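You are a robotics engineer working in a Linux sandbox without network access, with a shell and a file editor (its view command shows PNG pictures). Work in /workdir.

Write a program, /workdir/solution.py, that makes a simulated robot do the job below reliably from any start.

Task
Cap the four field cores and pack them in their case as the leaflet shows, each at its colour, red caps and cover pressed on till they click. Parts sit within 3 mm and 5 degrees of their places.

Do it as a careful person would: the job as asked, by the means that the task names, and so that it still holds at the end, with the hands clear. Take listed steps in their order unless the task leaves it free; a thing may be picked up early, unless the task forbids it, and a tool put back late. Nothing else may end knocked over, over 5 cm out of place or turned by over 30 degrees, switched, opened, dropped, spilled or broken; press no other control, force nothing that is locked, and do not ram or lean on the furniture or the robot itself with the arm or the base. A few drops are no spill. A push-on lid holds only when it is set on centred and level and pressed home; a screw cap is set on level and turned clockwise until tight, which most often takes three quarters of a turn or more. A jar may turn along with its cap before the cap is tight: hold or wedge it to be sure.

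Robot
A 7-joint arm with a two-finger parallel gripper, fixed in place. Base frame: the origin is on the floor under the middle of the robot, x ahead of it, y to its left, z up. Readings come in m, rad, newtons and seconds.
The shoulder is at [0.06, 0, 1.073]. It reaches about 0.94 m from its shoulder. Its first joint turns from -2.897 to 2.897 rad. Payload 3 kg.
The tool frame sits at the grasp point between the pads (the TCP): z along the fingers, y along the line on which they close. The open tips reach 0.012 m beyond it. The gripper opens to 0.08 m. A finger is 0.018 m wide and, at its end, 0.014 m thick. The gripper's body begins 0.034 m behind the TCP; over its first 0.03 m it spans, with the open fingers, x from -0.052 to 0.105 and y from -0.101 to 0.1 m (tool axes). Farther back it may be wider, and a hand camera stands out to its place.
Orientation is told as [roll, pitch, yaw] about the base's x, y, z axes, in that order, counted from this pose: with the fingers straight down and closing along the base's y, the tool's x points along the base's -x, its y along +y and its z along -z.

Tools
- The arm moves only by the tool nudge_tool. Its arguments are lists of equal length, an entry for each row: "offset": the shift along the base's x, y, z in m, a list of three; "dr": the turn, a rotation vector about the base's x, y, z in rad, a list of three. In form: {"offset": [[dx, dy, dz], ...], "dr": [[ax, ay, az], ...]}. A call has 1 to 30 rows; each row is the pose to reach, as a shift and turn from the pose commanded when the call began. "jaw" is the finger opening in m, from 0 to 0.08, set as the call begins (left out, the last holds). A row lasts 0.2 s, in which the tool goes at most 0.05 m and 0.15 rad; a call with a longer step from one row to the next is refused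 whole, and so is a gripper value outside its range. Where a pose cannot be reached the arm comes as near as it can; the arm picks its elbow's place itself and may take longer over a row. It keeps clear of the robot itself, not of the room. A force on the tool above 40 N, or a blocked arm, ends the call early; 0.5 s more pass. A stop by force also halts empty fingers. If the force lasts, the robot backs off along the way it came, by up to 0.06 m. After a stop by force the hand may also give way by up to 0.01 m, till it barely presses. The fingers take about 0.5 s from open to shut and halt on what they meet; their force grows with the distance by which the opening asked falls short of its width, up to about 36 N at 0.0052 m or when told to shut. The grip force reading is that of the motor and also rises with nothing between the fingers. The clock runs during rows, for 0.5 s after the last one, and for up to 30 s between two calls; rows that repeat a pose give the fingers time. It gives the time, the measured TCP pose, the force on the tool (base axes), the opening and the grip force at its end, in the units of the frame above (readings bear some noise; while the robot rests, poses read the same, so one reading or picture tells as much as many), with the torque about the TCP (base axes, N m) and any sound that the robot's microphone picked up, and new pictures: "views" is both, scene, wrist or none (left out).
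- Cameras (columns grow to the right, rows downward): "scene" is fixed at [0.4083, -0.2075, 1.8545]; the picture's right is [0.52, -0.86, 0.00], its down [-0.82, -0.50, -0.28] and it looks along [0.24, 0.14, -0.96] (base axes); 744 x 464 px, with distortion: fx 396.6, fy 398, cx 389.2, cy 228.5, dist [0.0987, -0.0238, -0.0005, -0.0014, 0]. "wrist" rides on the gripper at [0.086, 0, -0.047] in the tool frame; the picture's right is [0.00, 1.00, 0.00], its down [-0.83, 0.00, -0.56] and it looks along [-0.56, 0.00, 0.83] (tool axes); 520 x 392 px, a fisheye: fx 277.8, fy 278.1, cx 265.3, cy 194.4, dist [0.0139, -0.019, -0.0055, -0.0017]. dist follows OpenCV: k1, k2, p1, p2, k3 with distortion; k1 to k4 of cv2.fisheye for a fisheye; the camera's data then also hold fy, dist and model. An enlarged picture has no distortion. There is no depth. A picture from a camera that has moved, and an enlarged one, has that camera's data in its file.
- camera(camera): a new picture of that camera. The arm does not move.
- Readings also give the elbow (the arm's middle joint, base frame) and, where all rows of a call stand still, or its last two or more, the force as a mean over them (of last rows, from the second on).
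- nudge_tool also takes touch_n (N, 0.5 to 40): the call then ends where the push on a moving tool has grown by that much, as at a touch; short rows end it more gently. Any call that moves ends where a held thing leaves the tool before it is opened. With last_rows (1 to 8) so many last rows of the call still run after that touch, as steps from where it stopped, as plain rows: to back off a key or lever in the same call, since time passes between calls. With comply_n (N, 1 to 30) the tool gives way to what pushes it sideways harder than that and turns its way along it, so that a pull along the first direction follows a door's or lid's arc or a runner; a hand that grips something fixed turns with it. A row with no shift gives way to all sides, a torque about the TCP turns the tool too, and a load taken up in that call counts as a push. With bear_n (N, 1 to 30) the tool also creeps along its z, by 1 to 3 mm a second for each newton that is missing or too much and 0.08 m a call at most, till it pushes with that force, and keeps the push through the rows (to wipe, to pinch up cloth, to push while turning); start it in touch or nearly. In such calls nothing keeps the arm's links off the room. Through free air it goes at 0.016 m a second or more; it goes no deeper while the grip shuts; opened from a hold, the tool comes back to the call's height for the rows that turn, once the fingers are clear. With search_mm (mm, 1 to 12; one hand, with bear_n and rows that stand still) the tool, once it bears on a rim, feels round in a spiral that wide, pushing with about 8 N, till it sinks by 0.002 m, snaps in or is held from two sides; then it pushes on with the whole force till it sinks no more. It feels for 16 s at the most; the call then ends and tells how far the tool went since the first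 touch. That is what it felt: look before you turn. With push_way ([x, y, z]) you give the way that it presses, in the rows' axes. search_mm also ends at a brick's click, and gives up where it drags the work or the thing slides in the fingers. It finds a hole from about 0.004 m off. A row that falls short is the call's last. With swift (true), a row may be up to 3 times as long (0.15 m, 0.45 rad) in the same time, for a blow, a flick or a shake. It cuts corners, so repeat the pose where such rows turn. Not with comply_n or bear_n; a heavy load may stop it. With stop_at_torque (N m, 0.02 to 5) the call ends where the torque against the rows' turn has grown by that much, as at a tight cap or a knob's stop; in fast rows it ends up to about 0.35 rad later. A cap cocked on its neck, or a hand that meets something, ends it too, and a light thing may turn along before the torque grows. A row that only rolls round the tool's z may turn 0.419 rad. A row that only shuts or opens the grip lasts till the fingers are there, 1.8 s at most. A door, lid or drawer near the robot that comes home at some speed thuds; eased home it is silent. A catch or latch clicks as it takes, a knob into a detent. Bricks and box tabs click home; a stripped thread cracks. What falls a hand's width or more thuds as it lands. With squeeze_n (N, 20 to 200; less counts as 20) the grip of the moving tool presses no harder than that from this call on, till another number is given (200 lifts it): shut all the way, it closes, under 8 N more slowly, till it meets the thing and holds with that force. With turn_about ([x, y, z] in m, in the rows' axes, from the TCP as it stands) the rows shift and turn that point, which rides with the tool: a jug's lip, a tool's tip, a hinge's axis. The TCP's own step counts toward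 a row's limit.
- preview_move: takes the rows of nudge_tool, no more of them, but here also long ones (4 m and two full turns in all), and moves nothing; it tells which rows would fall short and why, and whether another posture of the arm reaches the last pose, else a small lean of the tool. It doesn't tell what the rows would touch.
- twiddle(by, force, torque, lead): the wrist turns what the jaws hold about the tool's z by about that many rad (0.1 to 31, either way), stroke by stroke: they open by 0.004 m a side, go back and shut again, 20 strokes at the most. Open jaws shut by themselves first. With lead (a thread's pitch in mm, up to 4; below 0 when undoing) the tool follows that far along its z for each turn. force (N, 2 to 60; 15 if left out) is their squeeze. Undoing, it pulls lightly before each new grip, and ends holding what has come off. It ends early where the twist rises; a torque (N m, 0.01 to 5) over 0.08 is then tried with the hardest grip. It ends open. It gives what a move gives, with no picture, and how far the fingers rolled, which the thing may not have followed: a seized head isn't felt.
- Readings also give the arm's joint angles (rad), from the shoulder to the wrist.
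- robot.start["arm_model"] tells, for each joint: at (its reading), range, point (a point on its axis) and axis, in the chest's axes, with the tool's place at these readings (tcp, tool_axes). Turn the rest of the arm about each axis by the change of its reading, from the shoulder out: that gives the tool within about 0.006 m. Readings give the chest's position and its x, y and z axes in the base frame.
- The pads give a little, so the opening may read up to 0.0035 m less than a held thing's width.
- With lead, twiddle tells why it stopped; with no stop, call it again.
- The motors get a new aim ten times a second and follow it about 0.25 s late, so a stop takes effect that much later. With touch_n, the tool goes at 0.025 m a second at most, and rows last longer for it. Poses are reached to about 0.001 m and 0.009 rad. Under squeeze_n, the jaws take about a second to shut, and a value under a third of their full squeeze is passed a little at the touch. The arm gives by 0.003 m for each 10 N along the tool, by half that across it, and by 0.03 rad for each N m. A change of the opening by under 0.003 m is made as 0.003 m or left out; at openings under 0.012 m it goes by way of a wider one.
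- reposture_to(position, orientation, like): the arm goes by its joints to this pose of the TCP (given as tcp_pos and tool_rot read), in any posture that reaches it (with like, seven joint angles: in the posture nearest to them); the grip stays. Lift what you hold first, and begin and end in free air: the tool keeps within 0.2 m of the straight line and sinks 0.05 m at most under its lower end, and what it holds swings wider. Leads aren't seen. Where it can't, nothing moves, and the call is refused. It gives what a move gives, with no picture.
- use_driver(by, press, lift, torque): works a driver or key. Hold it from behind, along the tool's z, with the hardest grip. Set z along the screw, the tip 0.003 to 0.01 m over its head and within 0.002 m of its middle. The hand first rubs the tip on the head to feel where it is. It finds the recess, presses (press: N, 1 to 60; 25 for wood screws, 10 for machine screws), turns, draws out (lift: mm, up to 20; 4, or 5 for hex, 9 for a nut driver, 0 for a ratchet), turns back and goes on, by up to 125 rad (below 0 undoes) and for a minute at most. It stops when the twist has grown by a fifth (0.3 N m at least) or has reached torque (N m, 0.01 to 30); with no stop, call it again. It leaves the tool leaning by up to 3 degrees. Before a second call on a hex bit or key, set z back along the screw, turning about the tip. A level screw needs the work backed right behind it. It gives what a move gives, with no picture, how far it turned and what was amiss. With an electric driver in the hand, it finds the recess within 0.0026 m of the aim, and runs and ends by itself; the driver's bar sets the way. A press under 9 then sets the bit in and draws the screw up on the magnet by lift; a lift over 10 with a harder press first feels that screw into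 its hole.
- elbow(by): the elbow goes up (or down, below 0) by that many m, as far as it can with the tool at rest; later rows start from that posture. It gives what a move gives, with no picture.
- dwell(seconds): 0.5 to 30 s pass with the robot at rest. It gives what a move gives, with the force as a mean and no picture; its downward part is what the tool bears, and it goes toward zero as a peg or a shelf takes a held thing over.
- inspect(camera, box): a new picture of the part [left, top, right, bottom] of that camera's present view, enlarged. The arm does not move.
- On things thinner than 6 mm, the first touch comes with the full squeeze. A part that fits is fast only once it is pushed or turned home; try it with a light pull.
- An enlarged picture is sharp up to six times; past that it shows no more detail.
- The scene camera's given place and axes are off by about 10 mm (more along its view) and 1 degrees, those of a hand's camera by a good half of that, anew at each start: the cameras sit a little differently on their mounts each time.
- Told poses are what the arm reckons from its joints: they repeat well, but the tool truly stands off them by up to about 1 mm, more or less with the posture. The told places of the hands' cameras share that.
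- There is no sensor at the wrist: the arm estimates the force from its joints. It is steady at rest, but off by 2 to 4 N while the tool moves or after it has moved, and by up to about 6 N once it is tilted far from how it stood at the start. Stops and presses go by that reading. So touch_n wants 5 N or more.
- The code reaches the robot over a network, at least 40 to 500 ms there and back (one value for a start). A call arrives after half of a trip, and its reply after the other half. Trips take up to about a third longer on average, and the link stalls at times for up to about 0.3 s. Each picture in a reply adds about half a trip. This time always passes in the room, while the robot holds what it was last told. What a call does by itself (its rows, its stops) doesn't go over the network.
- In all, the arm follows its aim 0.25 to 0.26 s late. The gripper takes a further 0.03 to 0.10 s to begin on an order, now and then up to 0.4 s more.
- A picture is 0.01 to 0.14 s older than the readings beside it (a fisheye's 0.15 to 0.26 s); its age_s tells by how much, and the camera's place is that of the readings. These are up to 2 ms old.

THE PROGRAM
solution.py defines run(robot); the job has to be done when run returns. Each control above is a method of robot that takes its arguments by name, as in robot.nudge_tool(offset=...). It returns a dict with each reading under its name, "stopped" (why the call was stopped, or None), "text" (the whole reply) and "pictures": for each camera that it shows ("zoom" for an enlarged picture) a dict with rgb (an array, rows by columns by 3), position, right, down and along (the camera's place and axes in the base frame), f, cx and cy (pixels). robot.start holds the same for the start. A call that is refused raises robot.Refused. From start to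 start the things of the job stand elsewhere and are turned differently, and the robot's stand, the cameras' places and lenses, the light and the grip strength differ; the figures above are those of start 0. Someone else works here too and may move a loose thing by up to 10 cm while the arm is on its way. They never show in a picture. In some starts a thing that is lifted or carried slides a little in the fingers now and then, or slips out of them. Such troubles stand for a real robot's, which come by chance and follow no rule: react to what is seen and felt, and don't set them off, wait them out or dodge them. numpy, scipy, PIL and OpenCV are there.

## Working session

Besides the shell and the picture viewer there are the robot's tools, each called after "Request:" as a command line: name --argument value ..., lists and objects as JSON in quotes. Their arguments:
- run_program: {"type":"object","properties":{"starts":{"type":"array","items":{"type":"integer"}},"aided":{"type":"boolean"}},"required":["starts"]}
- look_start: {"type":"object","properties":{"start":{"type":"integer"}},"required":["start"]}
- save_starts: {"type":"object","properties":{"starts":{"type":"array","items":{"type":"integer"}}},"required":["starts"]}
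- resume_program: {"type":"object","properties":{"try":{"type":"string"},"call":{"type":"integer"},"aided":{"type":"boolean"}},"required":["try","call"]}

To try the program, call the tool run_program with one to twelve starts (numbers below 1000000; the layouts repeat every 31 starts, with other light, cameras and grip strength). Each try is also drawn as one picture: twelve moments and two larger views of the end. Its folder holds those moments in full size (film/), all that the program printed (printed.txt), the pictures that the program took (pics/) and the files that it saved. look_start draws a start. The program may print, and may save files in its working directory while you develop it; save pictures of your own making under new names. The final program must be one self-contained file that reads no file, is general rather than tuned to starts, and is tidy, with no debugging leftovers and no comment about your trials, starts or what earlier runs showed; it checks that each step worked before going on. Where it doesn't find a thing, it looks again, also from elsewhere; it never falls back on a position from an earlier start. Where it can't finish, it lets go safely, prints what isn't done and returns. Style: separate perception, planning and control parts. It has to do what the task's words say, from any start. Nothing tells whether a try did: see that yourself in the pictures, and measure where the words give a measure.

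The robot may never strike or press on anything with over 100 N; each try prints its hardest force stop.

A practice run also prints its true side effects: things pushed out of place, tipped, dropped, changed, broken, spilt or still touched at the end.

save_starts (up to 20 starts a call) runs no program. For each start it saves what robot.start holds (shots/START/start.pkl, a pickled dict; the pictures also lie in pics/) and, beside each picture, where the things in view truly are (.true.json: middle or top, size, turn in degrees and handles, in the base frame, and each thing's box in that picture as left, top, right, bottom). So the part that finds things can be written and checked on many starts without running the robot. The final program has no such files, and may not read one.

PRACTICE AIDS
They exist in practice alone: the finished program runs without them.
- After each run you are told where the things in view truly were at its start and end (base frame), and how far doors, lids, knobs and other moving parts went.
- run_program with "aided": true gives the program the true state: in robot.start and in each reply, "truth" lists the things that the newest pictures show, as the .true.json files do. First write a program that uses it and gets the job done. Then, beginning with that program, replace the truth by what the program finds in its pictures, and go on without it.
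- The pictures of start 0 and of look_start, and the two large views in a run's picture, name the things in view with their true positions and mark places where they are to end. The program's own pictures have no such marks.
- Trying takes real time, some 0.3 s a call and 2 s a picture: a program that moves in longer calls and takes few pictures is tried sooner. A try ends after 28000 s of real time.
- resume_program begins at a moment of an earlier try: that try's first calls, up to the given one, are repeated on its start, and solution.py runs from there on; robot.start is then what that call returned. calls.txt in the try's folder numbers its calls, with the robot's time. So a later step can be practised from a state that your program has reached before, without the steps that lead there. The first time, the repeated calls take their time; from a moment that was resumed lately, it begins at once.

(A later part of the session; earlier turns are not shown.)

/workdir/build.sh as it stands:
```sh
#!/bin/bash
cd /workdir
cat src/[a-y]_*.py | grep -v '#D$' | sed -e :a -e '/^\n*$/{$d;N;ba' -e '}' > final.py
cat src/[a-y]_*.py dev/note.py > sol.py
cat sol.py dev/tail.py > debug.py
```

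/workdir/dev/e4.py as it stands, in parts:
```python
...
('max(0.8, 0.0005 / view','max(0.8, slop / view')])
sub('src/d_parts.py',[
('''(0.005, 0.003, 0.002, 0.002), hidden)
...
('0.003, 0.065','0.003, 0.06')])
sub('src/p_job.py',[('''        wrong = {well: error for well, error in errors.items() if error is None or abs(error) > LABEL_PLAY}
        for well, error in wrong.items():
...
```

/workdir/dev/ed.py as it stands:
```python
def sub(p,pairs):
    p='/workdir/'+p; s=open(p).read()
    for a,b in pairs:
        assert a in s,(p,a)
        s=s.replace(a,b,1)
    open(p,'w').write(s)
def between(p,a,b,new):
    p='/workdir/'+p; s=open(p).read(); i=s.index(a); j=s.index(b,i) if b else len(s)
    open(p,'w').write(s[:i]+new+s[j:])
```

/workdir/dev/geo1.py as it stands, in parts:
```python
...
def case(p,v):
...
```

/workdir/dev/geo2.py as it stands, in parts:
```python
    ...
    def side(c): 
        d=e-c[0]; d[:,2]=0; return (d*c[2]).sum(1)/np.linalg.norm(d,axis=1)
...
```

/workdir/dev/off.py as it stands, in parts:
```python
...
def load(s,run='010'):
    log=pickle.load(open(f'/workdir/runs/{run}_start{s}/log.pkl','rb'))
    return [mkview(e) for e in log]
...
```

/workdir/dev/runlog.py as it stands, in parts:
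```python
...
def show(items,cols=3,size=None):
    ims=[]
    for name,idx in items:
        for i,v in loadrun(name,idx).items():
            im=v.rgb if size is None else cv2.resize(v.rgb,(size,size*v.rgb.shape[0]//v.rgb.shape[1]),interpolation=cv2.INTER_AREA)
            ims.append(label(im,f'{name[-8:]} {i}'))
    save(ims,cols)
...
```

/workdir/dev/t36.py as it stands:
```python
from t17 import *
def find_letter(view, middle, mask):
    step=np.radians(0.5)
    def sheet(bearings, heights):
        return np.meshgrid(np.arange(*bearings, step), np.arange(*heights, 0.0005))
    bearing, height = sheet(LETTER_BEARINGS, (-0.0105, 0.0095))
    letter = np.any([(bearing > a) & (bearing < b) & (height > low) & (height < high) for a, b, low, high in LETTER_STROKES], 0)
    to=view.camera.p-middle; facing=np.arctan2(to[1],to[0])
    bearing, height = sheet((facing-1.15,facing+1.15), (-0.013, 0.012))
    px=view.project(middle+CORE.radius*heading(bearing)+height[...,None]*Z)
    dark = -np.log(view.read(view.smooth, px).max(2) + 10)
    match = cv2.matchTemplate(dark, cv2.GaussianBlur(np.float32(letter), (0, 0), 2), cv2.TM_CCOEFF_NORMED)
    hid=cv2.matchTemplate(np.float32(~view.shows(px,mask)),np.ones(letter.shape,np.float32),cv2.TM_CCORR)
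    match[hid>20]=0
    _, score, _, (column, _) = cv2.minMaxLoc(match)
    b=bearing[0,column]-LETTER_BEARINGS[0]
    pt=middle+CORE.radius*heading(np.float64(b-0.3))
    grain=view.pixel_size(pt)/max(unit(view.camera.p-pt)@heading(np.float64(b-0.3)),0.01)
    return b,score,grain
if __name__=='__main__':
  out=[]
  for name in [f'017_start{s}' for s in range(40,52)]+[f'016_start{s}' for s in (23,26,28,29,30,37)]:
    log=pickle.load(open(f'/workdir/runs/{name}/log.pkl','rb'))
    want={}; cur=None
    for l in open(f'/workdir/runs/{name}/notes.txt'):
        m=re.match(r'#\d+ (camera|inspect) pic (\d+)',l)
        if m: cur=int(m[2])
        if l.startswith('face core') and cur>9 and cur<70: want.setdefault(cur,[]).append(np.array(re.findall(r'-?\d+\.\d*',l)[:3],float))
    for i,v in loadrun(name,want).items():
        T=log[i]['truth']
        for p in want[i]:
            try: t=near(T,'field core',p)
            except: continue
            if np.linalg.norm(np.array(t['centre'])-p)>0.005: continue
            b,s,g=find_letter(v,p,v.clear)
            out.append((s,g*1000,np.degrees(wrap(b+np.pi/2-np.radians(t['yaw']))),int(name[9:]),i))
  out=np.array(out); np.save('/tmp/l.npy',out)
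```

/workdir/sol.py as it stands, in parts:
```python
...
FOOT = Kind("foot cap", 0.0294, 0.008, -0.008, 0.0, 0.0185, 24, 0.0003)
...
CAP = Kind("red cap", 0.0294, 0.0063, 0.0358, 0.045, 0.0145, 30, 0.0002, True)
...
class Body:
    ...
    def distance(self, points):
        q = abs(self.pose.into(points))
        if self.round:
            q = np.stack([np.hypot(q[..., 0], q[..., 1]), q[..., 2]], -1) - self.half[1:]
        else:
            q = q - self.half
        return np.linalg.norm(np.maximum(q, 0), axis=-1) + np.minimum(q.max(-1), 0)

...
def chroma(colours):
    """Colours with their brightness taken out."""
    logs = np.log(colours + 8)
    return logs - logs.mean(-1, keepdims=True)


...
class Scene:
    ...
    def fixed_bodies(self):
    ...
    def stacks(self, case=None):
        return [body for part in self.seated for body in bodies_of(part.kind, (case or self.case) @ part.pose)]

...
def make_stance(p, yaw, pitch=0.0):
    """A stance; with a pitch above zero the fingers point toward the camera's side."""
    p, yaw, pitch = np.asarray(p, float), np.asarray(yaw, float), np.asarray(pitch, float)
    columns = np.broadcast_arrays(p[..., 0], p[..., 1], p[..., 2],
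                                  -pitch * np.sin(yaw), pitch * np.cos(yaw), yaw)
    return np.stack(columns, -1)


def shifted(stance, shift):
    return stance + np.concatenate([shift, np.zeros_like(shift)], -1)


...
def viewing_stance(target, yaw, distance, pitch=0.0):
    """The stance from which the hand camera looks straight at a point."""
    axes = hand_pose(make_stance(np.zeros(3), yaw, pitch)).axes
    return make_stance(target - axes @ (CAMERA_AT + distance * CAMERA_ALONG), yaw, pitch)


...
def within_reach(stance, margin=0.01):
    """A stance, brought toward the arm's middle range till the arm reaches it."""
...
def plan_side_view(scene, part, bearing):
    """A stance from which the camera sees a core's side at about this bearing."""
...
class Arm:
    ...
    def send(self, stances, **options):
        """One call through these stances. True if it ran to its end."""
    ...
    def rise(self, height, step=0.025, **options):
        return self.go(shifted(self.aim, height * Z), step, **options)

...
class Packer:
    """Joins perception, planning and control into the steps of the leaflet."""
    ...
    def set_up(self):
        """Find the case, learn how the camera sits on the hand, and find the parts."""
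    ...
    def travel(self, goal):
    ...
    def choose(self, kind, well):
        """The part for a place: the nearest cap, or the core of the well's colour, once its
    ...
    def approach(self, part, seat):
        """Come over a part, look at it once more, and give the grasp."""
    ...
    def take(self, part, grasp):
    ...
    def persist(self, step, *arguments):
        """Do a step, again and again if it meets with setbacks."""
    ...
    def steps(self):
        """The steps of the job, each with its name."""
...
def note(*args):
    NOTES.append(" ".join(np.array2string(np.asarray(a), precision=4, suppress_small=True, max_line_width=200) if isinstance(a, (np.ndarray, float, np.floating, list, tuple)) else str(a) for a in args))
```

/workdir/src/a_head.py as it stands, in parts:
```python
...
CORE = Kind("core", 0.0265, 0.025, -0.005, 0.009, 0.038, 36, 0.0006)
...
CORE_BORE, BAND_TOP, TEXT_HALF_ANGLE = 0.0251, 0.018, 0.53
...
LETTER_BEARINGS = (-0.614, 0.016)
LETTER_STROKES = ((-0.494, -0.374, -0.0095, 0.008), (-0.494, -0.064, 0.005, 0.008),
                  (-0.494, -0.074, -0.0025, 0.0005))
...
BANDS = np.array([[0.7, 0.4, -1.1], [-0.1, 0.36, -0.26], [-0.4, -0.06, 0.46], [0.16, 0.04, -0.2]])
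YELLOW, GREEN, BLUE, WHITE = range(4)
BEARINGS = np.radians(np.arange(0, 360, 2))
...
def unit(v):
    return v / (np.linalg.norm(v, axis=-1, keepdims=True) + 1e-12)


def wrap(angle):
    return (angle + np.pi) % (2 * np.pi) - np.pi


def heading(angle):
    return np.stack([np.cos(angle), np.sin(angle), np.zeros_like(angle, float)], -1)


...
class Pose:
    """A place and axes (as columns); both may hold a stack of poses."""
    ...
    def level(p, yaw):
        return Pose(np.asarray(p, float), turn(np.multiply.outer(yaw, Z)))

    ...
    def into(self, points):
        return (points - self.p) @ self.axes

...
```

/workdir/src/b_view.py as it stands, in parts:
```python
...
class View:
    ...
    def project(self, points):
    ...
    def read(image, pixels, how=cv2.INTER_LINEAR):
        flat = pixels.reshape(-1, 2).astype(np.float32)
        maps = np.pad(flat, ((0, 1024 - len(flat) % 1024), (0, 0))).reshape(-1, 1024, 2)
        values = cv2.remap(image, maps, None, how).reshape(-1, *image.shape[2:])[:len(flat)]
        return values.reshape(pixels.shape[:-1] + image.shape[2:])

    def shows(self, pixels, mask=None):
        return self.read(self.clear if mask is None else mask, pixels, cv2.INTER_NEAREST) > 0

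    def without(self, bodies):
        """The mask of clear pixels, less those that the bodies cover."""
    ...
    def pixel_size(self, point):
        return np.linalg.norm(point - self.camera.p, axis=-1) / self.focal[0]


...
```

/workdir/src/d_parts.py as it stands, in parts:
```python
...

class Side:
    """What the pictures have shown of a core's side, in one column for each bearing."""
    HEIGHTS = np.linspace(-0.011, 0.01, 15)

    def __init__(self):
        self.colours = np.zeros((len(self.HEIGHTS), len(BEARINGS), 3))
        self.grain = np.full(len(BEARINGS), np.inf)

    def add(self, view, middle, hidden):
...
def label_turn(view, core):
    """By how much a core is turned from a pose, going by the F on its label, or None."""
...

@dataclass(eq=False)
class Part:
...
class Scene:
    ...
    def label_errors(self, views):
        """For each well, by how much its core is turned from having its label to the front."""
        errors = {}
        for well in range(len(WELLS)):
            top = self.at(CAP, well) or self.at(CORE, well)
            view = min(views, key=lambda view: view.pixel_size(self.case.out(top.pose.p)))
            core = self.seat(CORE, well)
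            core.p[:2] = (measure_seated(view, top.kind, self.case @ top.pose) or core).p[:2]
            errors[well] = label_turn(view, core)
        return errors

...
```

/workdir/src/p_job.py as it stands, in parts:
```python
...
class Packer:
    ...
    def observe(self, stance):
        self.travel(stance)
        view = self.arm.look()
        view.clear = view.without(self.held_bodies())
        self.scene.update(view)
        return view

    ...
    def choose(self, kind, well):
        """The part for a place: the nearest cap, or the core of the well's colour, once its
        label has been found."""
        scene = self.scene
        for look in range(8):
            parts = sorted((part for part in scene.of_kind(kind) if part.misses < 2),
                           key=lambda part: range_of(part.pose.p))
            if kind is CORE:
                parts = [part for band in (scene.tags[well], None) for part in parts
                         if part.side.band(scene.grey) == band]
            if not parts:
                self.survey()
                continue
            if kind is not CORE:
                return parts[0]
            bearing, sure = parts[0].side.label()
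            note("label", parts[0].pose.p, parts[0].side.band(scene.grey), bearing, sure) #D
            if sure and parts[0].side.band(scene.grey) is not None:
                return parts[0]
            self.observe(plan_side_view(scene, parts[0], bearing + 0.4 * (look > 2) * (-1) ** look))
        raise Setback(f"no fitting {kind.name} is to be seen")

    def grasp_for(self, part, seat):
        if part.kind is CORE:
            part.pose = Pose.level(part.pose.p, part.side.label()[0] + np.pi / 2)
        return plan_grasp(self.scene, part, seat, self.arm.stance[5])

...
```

```bash
cd /workdir; for r in runs/017_*; do echo; echo == $r;  grep -E '^(touch|search|press|cpu)' $r/notes.txt | sed 's/  */ /g; s/\[ /[/g; s/ \]/]/g' | cut -c1-150 | awk '/^touch/{printf "T%s ", $4; next} /^press/{printf "P%s ", $NF; next} {printf "%s ", $0}' ; done
```

```text
== runs/017_start40
T0.003 T0.0021 T0.0028 T0.0025 T0.0002 T-0.0001 T-0.0002 T-0. T-0.0003 P1 T-0.0004 P1 T-0.0003 P1 T-0.0004 P1 T0.0006 P0 P1 cpu 103.586 
== runs/017_start41
T0.0041 T0.004 T0.0034 T0.0037 T-0.0002 T-0.0007 T0.0002 T0.0003 T-0.0003 P1 T-0.0006 P1 T-0.0005 P1 T-0.0003 P1 T0.0019 P1 cpu 50.0013 
== runs/017_start42
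T0.0034 T0.003 T0.0032 T0.0038 T0.0001 T-0.0001 T0.0002 T0.0001 T0. P1 T-0.0005 P1 T-0.0001 P1 T-0.0004 P1 T0.0002 P1 cpu 76.5403 
== runs/017_start43
T0.0031 T0.0038 T0.0024 T0.0032 T-0.0002 T-0.0001 T-0.0002 T-0.0001 T-0.0005 P1 T-0.0004 P1 T-0.0004 P1 T-0.0007 P1 T0. P0 P1 cpu 115.0713 
== runs/017_start44
T0.0037 T0.004 T0.0051 T0.003 T0. T-0.0002 T-0.0003 T0.0003 T-0.0004 P1 T-0.0004 P1 T-0.0002 P1 T-0.0002 P0 P1 T0.0001 P0 P1 cpu 48.4284 
== runs/017_start45
T0.0031 T0.0041 T0.0036 T0.0042 T0.0003 T0.0002 T0.0002 T0.0003 T0.0001 P1 T-0.0002 P1 T-0.0001 P1 T0. P1 T0.0004 P0 cpu 51.2566 
== runs/017_start46
T0.0037 T0.0042 T0.0033 T0.0036 T-0.0005 T0.0002 T0.0003 T-0.0001 T-0.0006 P1 T-0.0001 P1 T-0.0005 P1 T-0.0002 P1 T-0.0001 P1 cpu 92.1698 
== runs/017_start47
T0.0043 T0.0043 T0.0031 T0.0026 T0.0004 T-0.0001 T0.0001 T0.0003 T-0.0003 P1 T-0.0003 P1 T-0.0007 P1 T0.0001 P1 T-0.0001 P1 cpu 67.3514 
== runs/017_start48
T0.0027 T0.0031 T0.0029 T0.0028 T0.0001 T0.0002 T-0. T0.0003 T-0.0004 P1 T-0.0002 P1 T-0.0008 P1 T-0.0005 P1 T-0.0003 P0 P1 cpu 47.5392 
== runs/017_start49
T0.0037 T0.0024 T0.0027 T0.0033 T0. T-0.0002 cpu 159.5471 
== runs/017_start50
T0.0041 T0.0047 T0.0037 T0.0037 T-0.0001 T-0.0001 T-0. T0. T-0.0004 P1 T0.0067 T-0.0002 P1 T-0.0001 P1 T0.0001 P1 T0.0006 P1 cpu 47.1769 
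== runs/017_start51
T0.0035 T0.0039 T0.0037 T0.0052 T-0.0007 T-0. T0.0001 T0.0003 T-0.0002 P1 T0. P1 T0. P1 T-0.0001 P1 T0.0015 P1 cpu 91.966 
```

```bash
cd /workdir/dev; python3 - <<'E'
from ed import *
between('src/d_parts.py','class Side:','@dataclass(eq=False)','''def find_letter(view, middle, mask):
    """The bearing of an upright core's label, going by the F on it, and how coarsely the picture
    shows that; None if it does not show."""
    def sheet(bearings, heights):
        return np.meshgrid(np.arange(*bearings, np.radians(0.5)), np.arange(*heights, 0.0005))

    bearing, height = sheet(LETTER_BEARINGS, (-0.0105, 0.0095))
    letter = np.float32(np.any([(bearing > a) & (bearing < b) & (height > low) & (height < high)
                                for a, b, low, high in LETTER_STROKES], 0))
    sight = view.camera.p - middle
    bearing, height = sheet(np.arctan2(sight[1], sight[0]) + np.array([-1.15, 1.15]), (-0.013, 0.012))
    pixels = view.project(middle + CORE.radius * heading(bearing) + height[..., None] * Z)
    dark = -np.log(view.read(view.smooth, pixels).max(2) + 10)
    match = cv2.matchTemplate(dark, cv2.GaussianBlur(letter, (0, 0), 2), cv2.TM_CCOEFF_NORMED)
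    hidden = cv2.matchTemplate(np.float32(~view.shows(pixels, mask)), np.ones_like(letter), cv2.TM_CCORR)
    _, score, _, (column, _) = cv2.minMaxLoc(np.where(hidden < 20, match, 0))
    label = bearing[0, column] - LETTER_BEARINGS[0]
    note("letter", label, score) #D
    return (label, side_grain(view, middle, label + np.mean(LETTER_BEARINGS))) if score > 0.72 else None


def side_grain(view, middle, bearings):
    """How much of a core's side one pixel spans at these bearings."""
    points = middle + CORE.radius * heading(bearings)
    facing = (unit(view.camera.p - points) * heading(bearings)).sum(-1)
    return np.where(facing > 0.3, view.pixel_size(points) / np.maximum(facing, 0.3), np.inf)


class Side:
    """What the pictures have shown of a core's side, in one column for each bearing."""
    HEIGHTS = np.linspace(-0.01, 0.009, 15)

    def __init__(self):
        self.colours = np.zeros((len(self.HEIGHTS), len(BEARINGS), 3))
        self.grain = np.full(len(BEARINGS), np.inf)
        self.label, self.label_grain = None, np.inf

    def add(self, view, middle, hidden):
        mask, grain = view.without(hidden), side_grain(view, middle, BEARINGS)
        pixels = view.project(middle + CORE.radius * heading(BEARINGS) + self.HEIGHTS[:, None, None] * Z)
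        better = (grain < np.minimum(self.grain, 0.004)) & view.shows(pixels, mask).all(0)
        self.colours[:, better] = view.read(view.smooth, pixels)[:, better]
        self.grain[better] = grain[better]
        letter = find_letter(view, middle, mask)
        if letter and letter[1] < self.label_grain:
            self.label, self.label_grain = letter

    def band(self, grey):
        """The colour of the band, or None while too little of it has shown."""
        columns = chroma(np.median(self.colours, 0))[np.isfinite(self.grain)] - grey
        votes = np.bincount(np.linalg.norm(columns[:, None] - BANDS, axis=2).argmin(1), minlength=len(BANDS))
        if votes[:WHITE].max() >= 12:
            return int(votes[:WHITE].argmax())
        return WHITE if votes[WHITE] > 55 else None

    def likeliest_label(self):
        """The label's bearing; till it has been read, where some ink or nothing yet has shown."""
        if self.label is not None:
            return self.label
        value = self.colours.max(2) + 10
        ink = np.clip((1 - value.min(0) / value.max(0) - 0.14) / 0.2, 0, 1)
        apart = abs(wrap(BEARINGS[:, None] - BEARINGS))
        cost = (abs(ink - (apart < TEXT_HALF_ANGLE)) * (self.grain < 0.003)).sum(1)
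        likely = cost < cost.min() + 1.5
        return BEARINGS[(likely * (np.maximum(1 - apart, 0) @ likely)).argmax()]


''')
sub('src/d_parts.py',[('''            errors[well] = label_turn(view, core)
''','''            letter = find_letter(view, core.p, view.clear)
            errors[well] = letter and wrap(letter[0] + np.pi / 2 - self.case.yaw)
''')])
sub('src/p_job.py',[('''            bearing, sure = parts[0].side.label()
            note("label", parts[0].pose.p, parts[0].side.band(scene.grey), bearing, sure) #D
            if sure and parts[0].side.band(scene.grey) is not None:
                return parts[0]
            self.observe(plan_side_view(scene, parts[0], bearing + 0.4 * (look > 2) * (-1) ** look))
''','''            side = parts[0].side
            note("label", parts[0].pose.p, side.band(scene.grey), side.likeliest_label(), side.label_grain) #D
            if side.label_grain < 0.0015 + 0.0003 * look and side.band(scene.grey) is not None:
                return parts[0]
            self.observe(plan_side_view(scene, parts[0], side.likeliest_label() + 1.3 * max(look - 3, 0)))
'''),('part.side.label()[0] + np.pi / 2','part.side.likeliest_label() + np.pi / 2')])
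E
cat > t37.py <<'E'
from t17 import *
import collections
C=collections.Counter(); tot=collections.Counter()
for name in [f'017_start{s}' for s in range(40,52)]+[f'016_start{s}' for s in (23,26,28,29,30,37)]:
    log=pickle.load(open(f'/workdir/runs/{name}/log.pkl','rb'))
    L=open(f'/workdir/runs/{name}/notes.txt').read().split('\n'); known=[]; cur=0; done=0
    def pos(l): return np.array(re.findall(r'-?\d+\.\d*',l.split('->')[1])[:3],float)
    for k,l in enumerate(L):
        m=re.match(r'#\d+ (camera|inspect) pic (\d+)',l)
        if m:
            for t in log[int(m[2])]['truth']:
                known=[u for u in known if not(u['name']==t['name'] and (np.linalg.norm(np.array(u['centre'])-t['centre'])<0.03 or 'case' in t['name']))]+[t]
        if l.startswith('took'):
            p=pos(L[k-1]); me=min([u for u in known if 'leaf' not in u['name'] and u['name']!='core case'],key=lambda u:np.linalg.norm((np.array(u['centre'])-p)[:2])); known.remove(me)
            if me['name']=='case cover': continue
            path=[]
            for l2 in L[k+1:]:
                if 'inspect' in l2 or 'touch_n' in l2 or 'jaw' in l2: break
                m=re.match(r'#\d+ t\d+ (\d+) ',l2)
                if m:
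                    n=int(m[1]); q=pos(l2); t=np.minimum(np.arange(1,n+5)/max(n-1,1),1); path+=list(p+(t*t*(3-2*t))[:,None]*(q-p)); p=q
            for q in path[2:22]:
                tot[me['name']]+=1; hit=set()
                for u in known:
                    c=np.array(u['centre']); P=Pose.level(c,np.radians(u['yaw'])); d=abs(P.into(q)[:2])
                    if u['name']=='core case': r=np.linalg.norm(np.maximum(d-(.167,.06),0))
                    elif u['name']=='case cover': r=np.linalg.norm(np.maximum(d-(.162,.048),0))
                    elif u['name']=='leaflet': continue
                    else: r=np.linalg.norm(d)-0.028
                    if r<0.025: hit.add(u['name']+(' seated' if c[2]>{'foot cap':.755,'field core':.775,'top cap':.76}.get(u['name'],9) else ''))
                C[me['name'],'any']+=bool(hit)
                for h in hit: C[me['name'],h]+=1
for k in sorted(C): print(k,round(C[k]/tot[k[0]],3))
E
cd ..; ./build.sh; cd dev; python3 t37.py
```

```text
('field core', 'any') 0.306
('field core', 'core case') 0.253
('field core', 'field core') 0.028
('field core', 'field core seated') 0.036
('field core', 'foot cap seated') 0.155
('field core', 'top cap') 0.028
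('foot cap', 'any') 0.351
('foot cap', 'case cover') 0.012
('foot cap', 'core case') 0.328
('foot cap', 'field core') 0.004
('foot cap', 'field core seated') 0.005
('foot cap', 'foot cap') 0.009
('foot cap', 'foot cap seated') 0.005
('foot cap', 'top cap seated') 0.002
('top cap', 'any') 0.302
('top cap', 'case cover') 0.013
('top cap', 'core case') 0.292
('top cap', 'field core seated') 0.233
('top cap', 'foot cap seated') 0.232
('top cap', 'top cap') 0.004
('top cap', 'top cap seated') 0.122
```

```bash
cd /workdir; cat > dev/tail_drop0.py <<'E'

class Done(Exception): pass
def _run(robot):
    rng = np.random.default_rng(int(robot.start['pictures']['wrist']['rgb'].sum()))
    P = Packer(robot); arm = P.arm; P.set_up(); scene = P.scene
    stage = [FOOT, CORE, CORE, CORE, CAP, CAP][rng.integers(6)]; first = 3 if stage is FOOT else int(rng.integers(1, 4))
    for name, step, *a in P.steps():
        if len(a) == 2 and a[0] is stage and a[1] == first: break
        if 'label' not in name: P.persist(step, *a)
    for well in range(first, -1, -1):
        try:
            part = P.choose(stage, well); P.take(part, P.approach(part, scene.seat(stage, well)))
        except Setback as s:
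            note('skip', s); continue
        seat = scene.seat(stage, well).p; start = arm.aim.copy()
        way = start[:3] + np.linspace(0, 1, 100)[:, None] * (seat - start[:3]); way[:, 2] = scene.table + 0.01
        on = np.flatnonzero(scene.fixed_bodies()[0].distance(way) < 0.02)
        p = way[on[int(len(on) * rng.uniform(0, 0.8))]]
        top = max([b.pose.p[2] + b.half[2] for b in scene.stacks()] + [scene.case.p[2], scene.table + 0.045])
        goal = within_reach(make_stance([*p[:2], top + 0.02 + stage.grip], start[5]))
        try: P.travel(goal)
        except Setback: pass
        d = unit((seat - start[:3]) * (X + Y)); P.kind = None
        arm.send([shifted(arm.aim, d * 0.03)] * 3, jaw=0.08)
        note('DROP', stage.name, p)
        arm.rise(0.06)
        for yaw in (-1.3, 0, 1.3):
            P.observe(within_reach(viewing_stance(p, scene.case.yaw + np.pi / 2 + yaw, 0.25)))
        T = robot.log[-1]['truth']; nm = {FOOT: 'foot cap', CORE: 'field core', CAP: 'top cap'}[stage]
        r = lambda x: np.round(np.asarray(x) * 1000).astype(int).tolist()
        print(stage.name, 'w', well, 'at', r(scene.case.into(p)[:2]), [(r(scene.case.into(np.array(t['centre']))), round(t['tilt'])) for t in T if t['name'] == nm and np.linalg.norm(np.array(t['centre']) - p) < 0.07 + 0.2 * (t['tilt'] > 45)])
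E
cat sol.py dev/tail.py dev/tail_drop0.py > solution.py; python3 -c "import ast;ast.parse(open('solution.py').read())"
```

```text
(no output)
```

Request:
run_program --starts '[52,53,54,55,56,57,58,59,60,61]' --aided true

```text
start 52: the program ran to its end; ended at 217 s after 96 calls; force stops 0; side effects: none; picture: runs/018_start52/film.png
truly, at the start (base frame, m): foot cap middle [0.251, 0.498, 0.748], turned -35.0 degrees; field core middle [0.059, 0.501, 0.765], turned 12.0 degrees; foot cap middle [0.146, 0.571, 0.748], turned 27.0 degrees; field core middle [0.499, 0.105, 0.765], turned -174.0 degrees; foot cap middle [0.354, 0.602, 0.748], turned -25.0 degrees; field core middle [0.627, -0.027, 0.765], turned 132.0 degrees; foot cap middle [0.292, 0.698, 0.748], turned -28.0 degrees; field core middle [0.179, 0.442, 0.765], turned -133.0 degrees; top cap middle [0.577, 0.148, 0.746], turned 50.0 degrees; top cap middle [0.654, 0.097, 0.746], turned 19.0 degrees; top cap middle [0.715, 0.279, 0.746], turned 18.0 degrees; top cap middle [0.821, 0.222, 0.746], turned 179.0 degrees; case cover middle [0.542, 0.45, 0.786], turned -42.0 degrees; core case middle [0.438, 0.339, 0.752], turned -45.0 degrees
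truly, at the end (base frame, m): foot cap middle [0.406, 0.371, 0.771], turned -42.0 degrees; field core middle [0.059, 0.501, 0.765], turned 12.0 degrees; foot cap middle [0.452, 0.328, 0.772], turned 20.0 degrees; field core middle [0.499, 0.105, 0.765], turned -174.0 degrees; foot cap middle [0.387, 0.491, 0.783], turned -44.0 degrees; field core middle [0.627, -0.027, 0.765], turned 132.0 degrees; foot cap middle [0.322, 0.48, 0.761], turned -72.0 degrees; field core middle [0.179, 0.442, 0.765], turned -133.0 degrees; top cap middle [0.577, 0.148, 0.746], turned 50.0 degrees; top cap middle [0.654, 0.097, 0.746], turned 19.0 degrees; top cap middle [0.715, 0.279, 0.746], turned 18.0 degrees; top cap middle [0.821, 0.222, 0.746], turned 179.0 degrees; case cover middle [0.543, 0.45, 0.786], turned -42.0 degrees; core case middle [0.438, 0.339, 0.752], turned -45.0 degrees; leaflet middle [0.692, 0.589, 0.873], turned -50.0 degrees
foot cap w 3 at [-56, -13] [([-51, -12, 9], 0)]
foot cap w 2 at [-16, -6] [([-45, -7, 8], 14), ([18, -4, 9], 0)]
foot cap w 1 at [-155, 68] [([-153, 64, 21], 52)]
foot cap w 0 at [-171, 33] [([-144, 65, 20], 47), ([-182, 11, -2], 27)]

start 53: the program ran to its end; ended at 171 s after 80 calls; force stops 0; side effects: none; picture: runs/018_start53/film.png
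truly, at the start (base frame, m): foot cap middle [0.367, 0.443, 0.748], turned -62.0 degrees; field core middle [0.255, 0.487, 0.765], turned -17.0 degrees; foot cap middle [0.326, 0.546, 0.748], turned -27.0 degrees; field core middle [0.488, 0.181, 0.765], turned -115.0 degrees; foot cap middle [0.43, 0.594, 0.748], turned 130.0 degrees; field core middle [0.65, 0.023, 0.765], turned 107.0 degrees; foot cap middle [0.397, 0.72, 0.748], turned -172.0 degrees; field core middle [0.315, 0.36, 0.765], turned -43.0 degrees; top cap middle [0.734, 0.086, 0.746], turned -99.0 degrees; top cap middle [0.799, -0.08, 0.746], turned 124.0 degrees; top cap middle [0.799, 0.175, 0.746], turned 103.0 degrees; top cap middle [0.88, 0.053, 0.746], turned 47.0 degrees; case cover middle [0.641, 0.418, 0.786], turned -47.0 degrees; core case middle [0.544, 0.303, 0.752], turned -45.0 degrees
truly, at the end (base frame, m): foot cap middle [0.576, 0.281, 0.764], turned -56.0 degrees; field core middle [0.255, 0.487, 0.765], turned -17.0 degrees; foot cap middle [0.467, 0.388, 0.764], turned -19.0 degrees; field core middle [0.488, 0.181, 0.765], turned -115.0 degrees; foot cap middle [0.364, 0.596, 0.749], turned 139.0 degrees; field core middle [0.65, 0.023, 0.765], turned 107.0 degrees; foot cap middle [0.397, 0.72, 0.748], turned -172.0 degrees; field core middle [0.315, 0.36, 0.765], turned -43.0 degrees; top cap middle [0.734, 0.086, 0.746], turned -99.0 degrees; top cap middle [0.799, -0.08, 0.746], turned 124.0 degrees; top cap middle [0.799, 0.175, 0.746], turned 103.0 degrees; top cap middle [0.88, 0.053, 0.746], turned 47.0 degrees; case cover middle [0.641, 0.418, 0.786], turned -47.0 degrees; core case middle [0.544, 0.303, 0.752], turned -45.0 degrees; leaflet middle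 [0.846, 0.502, 0.873], turned -38.0 degrees
foot cap w 3 at [32, -8] [([40, 0, 1], 0)]
foot cap w 2 at [-17, 2] [([40, 0, 1], 0)]
foot cap w 1 at [-110, 2] [([-113, -1, 1], 0)]

start 54: the program ran to its end; ended at 344 s after 178 calls; force stops 0; side effects: none; picture: runs/018_start54/film.png
truly, at the start (base frame, m): foot cap middle [0.378, 0.591, 0.748], turned -49.0 degrees; field core middle [0.274, 0.637, 0.765], turned -51.0 degrees; foot cap middle [0.204, 0.732, 0.748], turned -176.0 degrees; field core middle [0.578, 0.255, 0.765], turned -51.0 degrees; foot cap middle [0.435, 0.664, 0.748], turned -55.0 degrees; field core middle [0.65, 0.175, 0.765], turned -78.0 degrees; foot cap middle [0.345, 0.716, 0.748], turned -130.0 degrees; field core middle [0.3, 0.552, 0.765], turned -63.0 degrees; top cap middle [0.687, 0.268, 0.746], turned 67.0 degrees; top cap middle [0.771, 0.204, 0.746], turned 12.0 degrees; top cap middle [0.8, 0.324, 0.746], turned 36.0 degrees; top cap middle [0.92, 0.184, 0.746], turned -159.0 degrees; case cover middle [0.636, 0.547, 0.786], turned -48.0 degrees; core case middle [0.544, 0.445, 0.752], turned -45.0 degrees
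truly, at the end (base frame, m): foot cap middle [0.629, 0.369, 0.764], turned -79.0 degrees; field core middle [0.361, 0.614, 0.767], turned -135.0 degrees; foot cap middle [0.575, 0.423, 0.764], turned 162.0 degrees; field core middle [0.503, 0.323, 0.767], turned -43.0 degrees; foot cap middle [0.52, 0.476, 0.764], turned -40.0 degrees; field core middle [0.488, 0.255, 0.767], turned -52.0 degrees; foot cap middle [0.468, 0.529, 0.764], turned -91.0 degrees; field core middle [0.63, 0.369, 0.784], turned -45.0 degrees; top cap middle [0.687, 0.268, 0.746], turned 67.0 degrees; top cap middle [0.771, 0.204, 0.746], turned 12.0 degrees; top cap middle [0.8, 0.324, 0.746], turned 36.0 degrees; top cap middle [0.92, 0.184, 0.746], turned -159.0 degrees; case cover middle [0.636, 0.547, 0.786], turned -48.0 degrees; core case middle [0.544, 0.445, 0.752], turned -45.0 degrees; leaflet middle [0.82, 0.691, 0.873], turned -47.0 degrees
core w 2 at [111, -39] [([95, -179, 2], 90), ([115, 2, 19], 0)]
core w 1 at [80, -71] [([57, -121, 2], 90), ([95, -179, 2], 90)]
core w 0 at [-170, -16] [([-249, -15, 2], 90), ([57, -121, 2], 90)]

start 55: the program ran to its end; ended at 480 s after 259 calls; force stops 0; side effects: none; picture: runs/018_start55/film.png
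truly, at the start (base frame, m): foot cap middle [0.222, 0.567, 0.748], turned -123.0 degrees; field core middle [0.091, 0.597, 0.765], turned -16.0 degrees; foot cap middle [0.169, 0.644, 0.748], turned -115.0 degrees; field core middle [0.474, 0.192, 0.765], turned -85.0 degrees; foot cap middle [0.384, 0.627, 0.748], turned -58.0 degrees; field core middle [0.583, 0.09, 0.765], turned 134.0 degrees; foot cap middle [0.261, 0.685, 0.748], turned -30.0 degrees; field core middle [0.261, 0.426, 0.765], turned -150.0 degrees; top cap middle [0.648, 0.219, 0.746], turned 66.0 degrees; top cap middle [0.703, 0.126, 0.746], turned 138.0 degrees; top cap middle [0.733, 0.292, 0.746], turned 63.0 degrees; top cap middle [0.844, 0.225, 0.746], turned 29.0 degrees; case cover middle [0.558, 0.493, 0.786], turned -48.0 degrees
truly, at the end (base frame, m): foot cap middle [0.559, 0.298, 0.764], turned -159.0 degrees; field core middle [0.397, 0.459, 0.784], turned -46.0 degrees; foot cap middle [0.504, 0.352, 0.764], turned -152.0 degrees; field core middle [0.449, 0.406, 0.784], turned -45.0 degrees; foot cap middle [0.45, 0.406, 0.764], turned 78.0 degrees; field core middle [0.504, 0.352, 0.784], turned -45.0 degrees; foot cap middle [0.396, 0.459, 0.764], turned -31.0 degrees; field core middle [0.559, 0.298, 0.784], turned -45.0 degrees; top cap middle [0.559, 0.298, 0.806], turned 66.0 degrees; top cap middle [0.504, 0.352, 0.806], turned 138.0 degrees; top cap middle [0.556, 0.397, 0.781], turned 166.0 degrees; top cap middle [0.587, 0.348, 0.763], turned 45.0 degrees; case cover middle [0.558, 0.493, 0.786], turned -48.0 degrees; core case middle [0.473, 0.374, 0.752], turned -45.0 degrees; leaflet middle [0.644, 0.665, 0.873], turned -45.0 degrees
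red cap w 1 at [41, 34] [([38, 1, 40], 0), ([45, 67, 16], 117)]
red cap w 0 at [62, 54] [([43, 70, 15], 115), ([99, 57, -3], 144)]

start 56: the program ran to its end; ended at 366 s after 192 calls; force stops 0; side effects: cc core2 on the floor; picture: runs/018_start56/film.png
truly, at the start (base frame, m): foot cap middle [0.296, 0.443, 0.748], turned 132.0 degrees; field core middle [0.146, 0.403, 0.765], turned 78.0 degrees; foot cap middle [0.168, 0.551, 0.748], turned -150.0 degrees; field core middle [0.539, -0.016, 0.765], turned 53.0 degrees; foot cap middle [0.381, 0.536, 0.748], turned 21.0 degrees; field core middle [0.591, -0.072, 0.765], turned -52.0 degrees; foot cap middle [0.367, 0.667, 0.748], turned 150.0 degrees; field core middle [0.228, 0.307, 0.765], turned 86.0 degrees; top cap middle [0.567, 0.077, 0.746], turned 41.0 degrees; top cap middle [0.676, -0.107, 0.746], turned 37.0 degrees; top cap middle [0.768, 0.219, 0.746], turned 29.0 degrees; top cap middle [0.732, 0.109, 0.746], turned 25.0 degrees; case cover middle [0.583, 0.344, 0.786], turned -48.0 degrees; core case middle [0.438, 0.268, 0.752], turned -45.0 degrees
truly, at the end (base frame, m): foot cap middle [0.523, 0.193, 0.764], turned 105.0 degrees; field core middle [0.346, 0.36, 0.798], turned 68.0 degrees; foot cap middle [0.468, 0.246, 0.764], turned -153.0 degrees; field core middle [0.424, 0.095, 0.767], turned 135.0 degrees; foot cap middle [0.415, 0.3, 0.764], turned 59.0 degrees; foot cap middle [0.361, 0.354, 0.764], turned 144.0 degrees; field core middle [0.524, 0.193, 0.784], turned -44.0 degrees; top cap middle [0.567, 0.077, 0.746], turned 41.0 degrees; top cap middle [0.676, -0.107, 0.746], turned 37.0 degrees; top cap middle [0.768, 0.219, 0.746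], turned 29.0 degrees; top cap middle [0.732, 0.109, 0.746], turned 25.0 degrees; case cover middle [0.583, 0.344, 0.786], turned -48.0 degrees; core case middle [0.438, 0.269, 0.752], turned -45.0 degrees; leaflet middle [0.679, 0.539, 0.873], turned -47.0 degrees
core w 2 at [126, -39] [([113, 1, 20], 0)]
core w 1 at [113, -66] [([113, -139, 3], 90)]
core w 0 at [-133, -12] [([-130, -7, 34], 0)]

start 57: the program ran to its end; ended at 699 s after 379 calls; force stops 0; side effects: none; picture: runs/018_start57/film.png
truly, at the start (base frame, m): foot cap middle [0.379, 0.547, 0.748], turned -82.0 degrees; field core middle [0.25, 0.573, 0.765], turned -103.0 degrees; foot cap middle [0.326, 0.653, 0.748], turned 103.0 degrees; field core middle [0.695, 0.127, 0.765], turned -30.0 degrees; foot cap middle [0.471, 0.642, 0.748], turned 73.0 degrees; field core middle [0.794, 0.048, 0.765], turned 147.0 degrees; foot cap middle [0.519, 0.741, 0.748], turned 30.0 degrees; field core middle [0.325, 0.449, 0.765], turned 31.0 degrees; top cap middle [0.613, 0.208, 0.746], turned 26.0 degrees; top cap middle [0.736, 0.232, 0.746], turned -132.0 degrees; top cap middle [0.842, 0.341, 0.746], turned 53.0 degrees; top cap middle [0.874, 0.129, 0.746], turned 153.0 degrees; case cover middle [0.683, 0.507, 0.786], turned -47.0 degrees
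truly, at the end (base frame, m): foot cap middle [0.664, 0.333, 0.764], turned -148.0 degrees; field core middle [0.503, 0.494, 0.784], turned -46.0 degrees; foot cap middle [0.61, 0.387, 0.764], turned 66.0 degrees; field core middle [0.557, 0.441, 0.784], turned -45.0 degrees; foot cap middle [0.556, 0.441, 0.764], turned 96.0 degrees; field core middle [0.61, 0.387, 0.784], turned -45.0 degrees; foot cap middle [0.503, 0.494, 0.764], turned -65.0 degrees; field core middle [0.665, 0.334, 0.784], turned -46.0 degrees; top cap middle [0.665, 0.334, 0.806], turned 62.0 degrees; top cap middle [0.61, 0.387, 0.806], turned -131.0 degrees; top cap middle [0.675, 0.402, 0.762], turned 41.0 degrees; top cap middle [0.649, 0.345, 0.819], turned 153.0 degrees; case cover middle [0.683, 0.507, 0.786], turned -47.0 degrees; core case middle [0.579, 0.409, 0.752], turned -45.0 degrees; leaflet middle [0.894, 0.588, 0.873], turned -37.0 degrees
Trying again: a core has moved.
Trying again: a core has moved.
Trying again: a core has moved.
Trying again: a core has moved.
Trying again: a core has moved.
Trying again: a core has moved.
Trying again: a core has moved.
Trying again: a core has moved.
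Trying again: a core has moved.
Trying again: a core has moved.
Trying again: a core is not where it was.
red cap w 1 at [97, 1] [([115, 3, 42], 0), ([96, -1, 55], 0)]
red cap w 0 at [83, 69] [([74, 58, -2], 36)]

start 58: the program ran to its end; ended at 537 s after 256 calls; force stops 0; side effects: none; picture: runs/018_start58/film.png
truly, at the start (base frame, m): foot cap middle [0.258, 0.493, 0.748], turned -47.0 degrees; field core middle [0.177, 0.582, 0.765], turned 72.0 degrees; foot cap middle [0.311, 0.567, 0.748], turned -66.0 degrees; field core middle [0.612, 0.148, 0.765], turned -166.0 degrees; foot cap middle [0.48, 0.709, 0.748], turned 38.0 degrees; field core middle [0.76, 0.038, 0.765], turned -27.0 degrees; foot cap middle [0.234, 0.681, 0.748], turned -86.0 degrees; field core middle [0.347, 0.402, 0.765], turned -69.0 degrees; top cap middle [0.521, 0.213, 0.746], turned 50.0 degrees; top cap middle [0.718, 0.108, 0.746], turned 48.0 degrees; top cap middle [0.757, 0.255, 0.746], turned -60.0 degrees; top cap middle [0.812, 0.167, 0.746], turned 141.0 degrees; case cover middle [0.64, 0.488, 0.786], turned -49.0 degrees
truly, at the end (base frame, m): foot cap middle [0.593, 0.333, 0.764], turned -103.0 degrees; field core middle [0.432, 0.494, 0.784], turned -45.0 degrees; foot cap middle [0.54, 0.387, 0.764], turned -66.0 degrees; field core middle [0.486, 0.441, 0.784], turned -45.0 degrees; foot cap middle [0.432, 0.494, 0.764], turned 97.0 degrees; field core middle [0.54, 0.387, 0.784], turned -45.0 degrees; foot cap middle [0.486, 0.441, 0.764], turned -61.0 degrees; field core middle [0.593, 0.334, 0.784], turned -45.0 degrees; top cap middle [0.593, 0.334, 0.806], turned 88.0 degrees; top cap middle [0.54, 0.387, 0.806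], turned 62.0 degrees; top cap middle [0.665, 0.262, 0.746], turned -58.0 degrees; top cap middle [0.812, 0.167, 0.746], turned 141.0 degrees; case cover middle [0.64, 0.488, 0.786], turned -49.0 degrees; core case middle [0.508, 0.409, 0.752], turned -45.0 degrees; leaflet middle [0.807, 0.634, 0.873], turned -45.0 degrees

start 59: the program ran to its end; ended at 467 s after 258 calls; force stops 0; side effects: none; picture: runs/018_start59/film.png
truly, at the start (base frame, m): foot cap middle [0.274, 0.424, 0.748], turned -67.0 degrees; field core middle [0.159, 0.397, 0.765], turned 24.0 degrees; foot cap middle [0.148, 0.545, 0.748], turned 28.0 degrees; field core middle [0.474, 0.12, 0.765], turned -122.0 degrees; foot cap middle [0.344, 0.508, 0.748], turned 151.0 degrees; field core middle [0.607, -0.003, 0.765], turned -122.0 degrees; foot cap middle [0.274, 0.622, 0.748], turned -160.0 degrees; field core middle [0.296, 0.284, 0.765], turned -136.0 degrees; top cap middle [0.643, 0.151, 0.746], turned 44.0 degrees; top cap middle [0.68, 0.076, 0.746], turned 45.0 degrees; top cap middle [0.704, 0.245, 0.746], turned -134.0 degrees; top cap middle [0.814, 0.198, 0.746], turned 107.0 degrees; case cover middle [0.572, 0.41, 0.786], turned -47.0 degrees
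truly, at the end (base frame, m): foot cap middle [0.558, 0.227, 0.764], turned -83.0 degrees; field core middle [0.397, 0.389, 0.784], turned -45.0 degrees; foot cap middle [0.504, 0.281, 0.764], turned 28.0 degrees; field core middle [0.451, 0.334, 0.784], turned -45.0 degrees; foot cap middle [0.451, 0.334, 0.764], turned 151.0 degrees; field core middle [0.503, 0.282, 0.784], turned -44.0 degrees; foot cap middle [0.397, 0.389, 0.764], turned -160.0 degrees; field core middle [0.558, 0.228, 0.784], turned -45.0 degrees; top cap middle [0.558, 0.228, 0.806], turned 44.0 degrees; top cap middle [0.503, 0.282, 0.806], turned 45.0 degrees; top cap middle [0.585, 0.279, 0.763], turned -103.0 degrees; top cap middle [0.461, 0.416, 0.759], turned -122.0 degrees; case cover middle [0.572, 0.41, 0.786], turned -47.0 degrees; core case middle [0.473, 0.303, 0.752], turned -45.0 degrees; leaflet middle [0.634, 0.632, 0.873], turned -45.0 degrees
Trying again: a foot cap is not where it was.
Trying again: a foot cap is not where it was.
red cap w 1 at [77, 56] [([96, 56, 0], 36)]
red cap w 0 at [-44, 26] [([-89, 65, -4], 152)]

start 60: the program ran to its end; ended at 1087 s after 427 calls; force stops 0; side effects: cc foot2 is still touched; picture: runs/018_start60/film.png
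truly, at the start (base frame, m): foot cap middle [0.361, 0.46, 0.748], turned -44.0 degrees; field core middle [0.289, 0.512, 0.765], turned -95.0 degrees; foot cap middle [0.444, 0.66, 0.748], turned 48.0 degrees; field core middle [0.61, 0.049, 0.765], turned -20.0 degrees; foot cap middle [0.441, 0.545, 0.748], turned -31.0 degrees; field core middle [0.733, -0.031, 0.765], turned -39.0 degrees; foot cap middle [0.331, 0.608, 0.748], turned -67.0 degrees; field core middle [0.341, 0.356, 0.765], turned -37.0 degrees; top cap middle [0.717, 0.098, 0.746], turned 43.0 degrees; top cap middle [0.836, -0.003, 0.746], turned -45.0 degrees; top cap middle [0.787, 0.176, 0.746], turned 41.0 degrees; top cap middle [0.916, 0.2, 0.746], turned -58.0 degrees; case cover middle [0.63, 0.423, 0.786], turned -48.0 degrees; core case middle [0.544, 0.303, 0.752], turned -45.0 degrees
truly, at the end (base frame, m): foot cap middle [0.648, 0.229, 0.764], turned 33.0 degrees; field core middle [0.289, 0.512, 0.765], turned -95.0 degrees; foot cap middle [0.444, 0.66, 0.748], turned 48.0 degrees; field core middle [0.61, 0.049, 0.765], turned -20.0 degrees; foot cap middle [0.65, 0.227, 0.791], turned -102.0 degrees; field core middle [0.733, -0.031, 0.765], turned -39.0 degrees; foot cap middle [0.331, 0.608, 0.748], turned -67.0 degrees; field core middle [0.341, 0.356, 0.765], turned -37.0 degrees; top cap middle [0.717, 0.098, 0.746], turned 43.0 degrees; top cap middle [0.836, -0.003, 0.746], turned -45.0 degrees; top cap middle [0.787, 0.176, 0.746], turned 41.0 degrees; top cap middle [0.916, 0.2, 0.746], turned -58.0 degrees; case cover middle [0.63, 0.423, 0.786], turned -48.0 degrees; core case middle [0.562, 0.305, 0.752], turned -44.0 degrees; leaflet middle [0.774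, 0.55, 0.873], turned -49.0 degrees
Trying again: a foot cap slipped out of the fingers.
Trying again: a foot cap does not go home.
Trying again: a foot cap does not go home.
Trying again: a foot cap does not go home.
Trying again: a foot cap does not go home.
Trying again: a foot cap does not go home.
Trying again: a foot cap does not go home.
Trying again: a foot cap does not go home.
Trying again: a foot cap does not go home.
Trying again: a foot cap does not go home.
Trying again: a foot cap does not go home.
e")
<run_path>.Setback: a foot cap does not go home

During handling of the above exception, another exception occurred:

Traceback (most recent call last):
  File "solution.py", line 1884, in run
    try: _run(spy)
         ~~~~^^^^^
  File "solution.py", line 1897, in _run
    if 'label' not in name: P.persist(step, *a)
                            ~~~~~~~~~^^^^^^^^^^
  File "solution.py", line 1824, in persist
    self.spend_attempt(setback)
    ~~~~~~~~~~~~~~~~~~^^^^^^^^^
  File "solution.py", line 1815, in spend_attempt
    raise Stuck(reason)
<run_path>.Stuck: a foot cap does not go home

start 61: the program ran to its end; ended at 367 s after 193 calls; force stops 0; side effects: none; picture: runs/018_start61/film.png
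truly, at the start (base frame, m): foot cap middle [0.353, 0.578, 0.748], turned -27.0 degrees; field core middle [0.188, 0.667, 0.765], turned -114.0 degrees; foot cap middle [0.305, 0.706, 0.748], turned -75.0 degrees; field core middle [0.662, 0.184, 0.765], turned -88.0 degrees; foot cap middle [0.444, 0.683, 0.748], turned -74.0 degrees; field core middle [0.804, 0.118, 0.765], turned 91.0 degrees; foot cap middle [0.411, 0.811, 0.748], turned -138.0 degrees; field core middle [0.331, 0.456, 0.765], turned 114.0 degrees; top cap middle [0.704, 0.29, 0.746], turned -40.0 degrees; top cap middle [0.769, 0.229, 0.746], turned 39.0 degrees; top cap middle [0.824, 0.373, 0.746], turned -139.0 degrees; top cap middle [0.885, 0.265, 0.746], turned 54.0 degrees; case cover middle [0.654, 0.535, 0.786], turned -51.0 degrees
truly, at the end (base frame, m): foot cap middle [0.63, 0.368, 0.764], turned -30.0 degrees; field core middle [0.333, 0.64, 0.765], turned -159.0 degrees; foot cap middle [0.575, 0.422, 0.764], turned -91.0 degrees; field core middle [0.187, -0.085, 0.072], turned -55.0 degrees; foot cap middle [0.521, 0.475, 0.764], turned -51.0 degrees; field core middle [0.568, 0.411, 0.795], turned -78.0 degrees; foot cap middle [0.468, 0.53, 0.764], turned 109.0 degrees; field core middle [0.629, 0.369, 0.784], turned -46.0 degrees; top cap middle [0.704, 0.29, 0.746], turned -40.0 degrees; top cap middle [0.769, 0.229, 0.746], turned 39.0 degrees; top cap middle [0.824, 0.373, 0.746], turned -139.0 degrees; top cap middle [0.885, 0.265, 0.746], turned 54.0 degrees; case cover middle [0.654, 0.535, 0.786], turned -51.0 degrees; core case middle [0.544, 0.445, 0.752], turned -45.0 degrees; leaflet middle [0.74, 0.746, 0.873], turned -40.0 degrees
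Trying again: a foot cap is not where it was.
Trying again: a foot cap is not where it was.
core w 2 at [88, -7] [([38, -3, 30], 146), ([113, 0, 20], 0)]
core w 1 at [36, -26] [([41, -13, 31], 126)]
core w 0 at [-179, -22] [([-287, -17, 1], 180), ([41, -13, 31], 126)]
```

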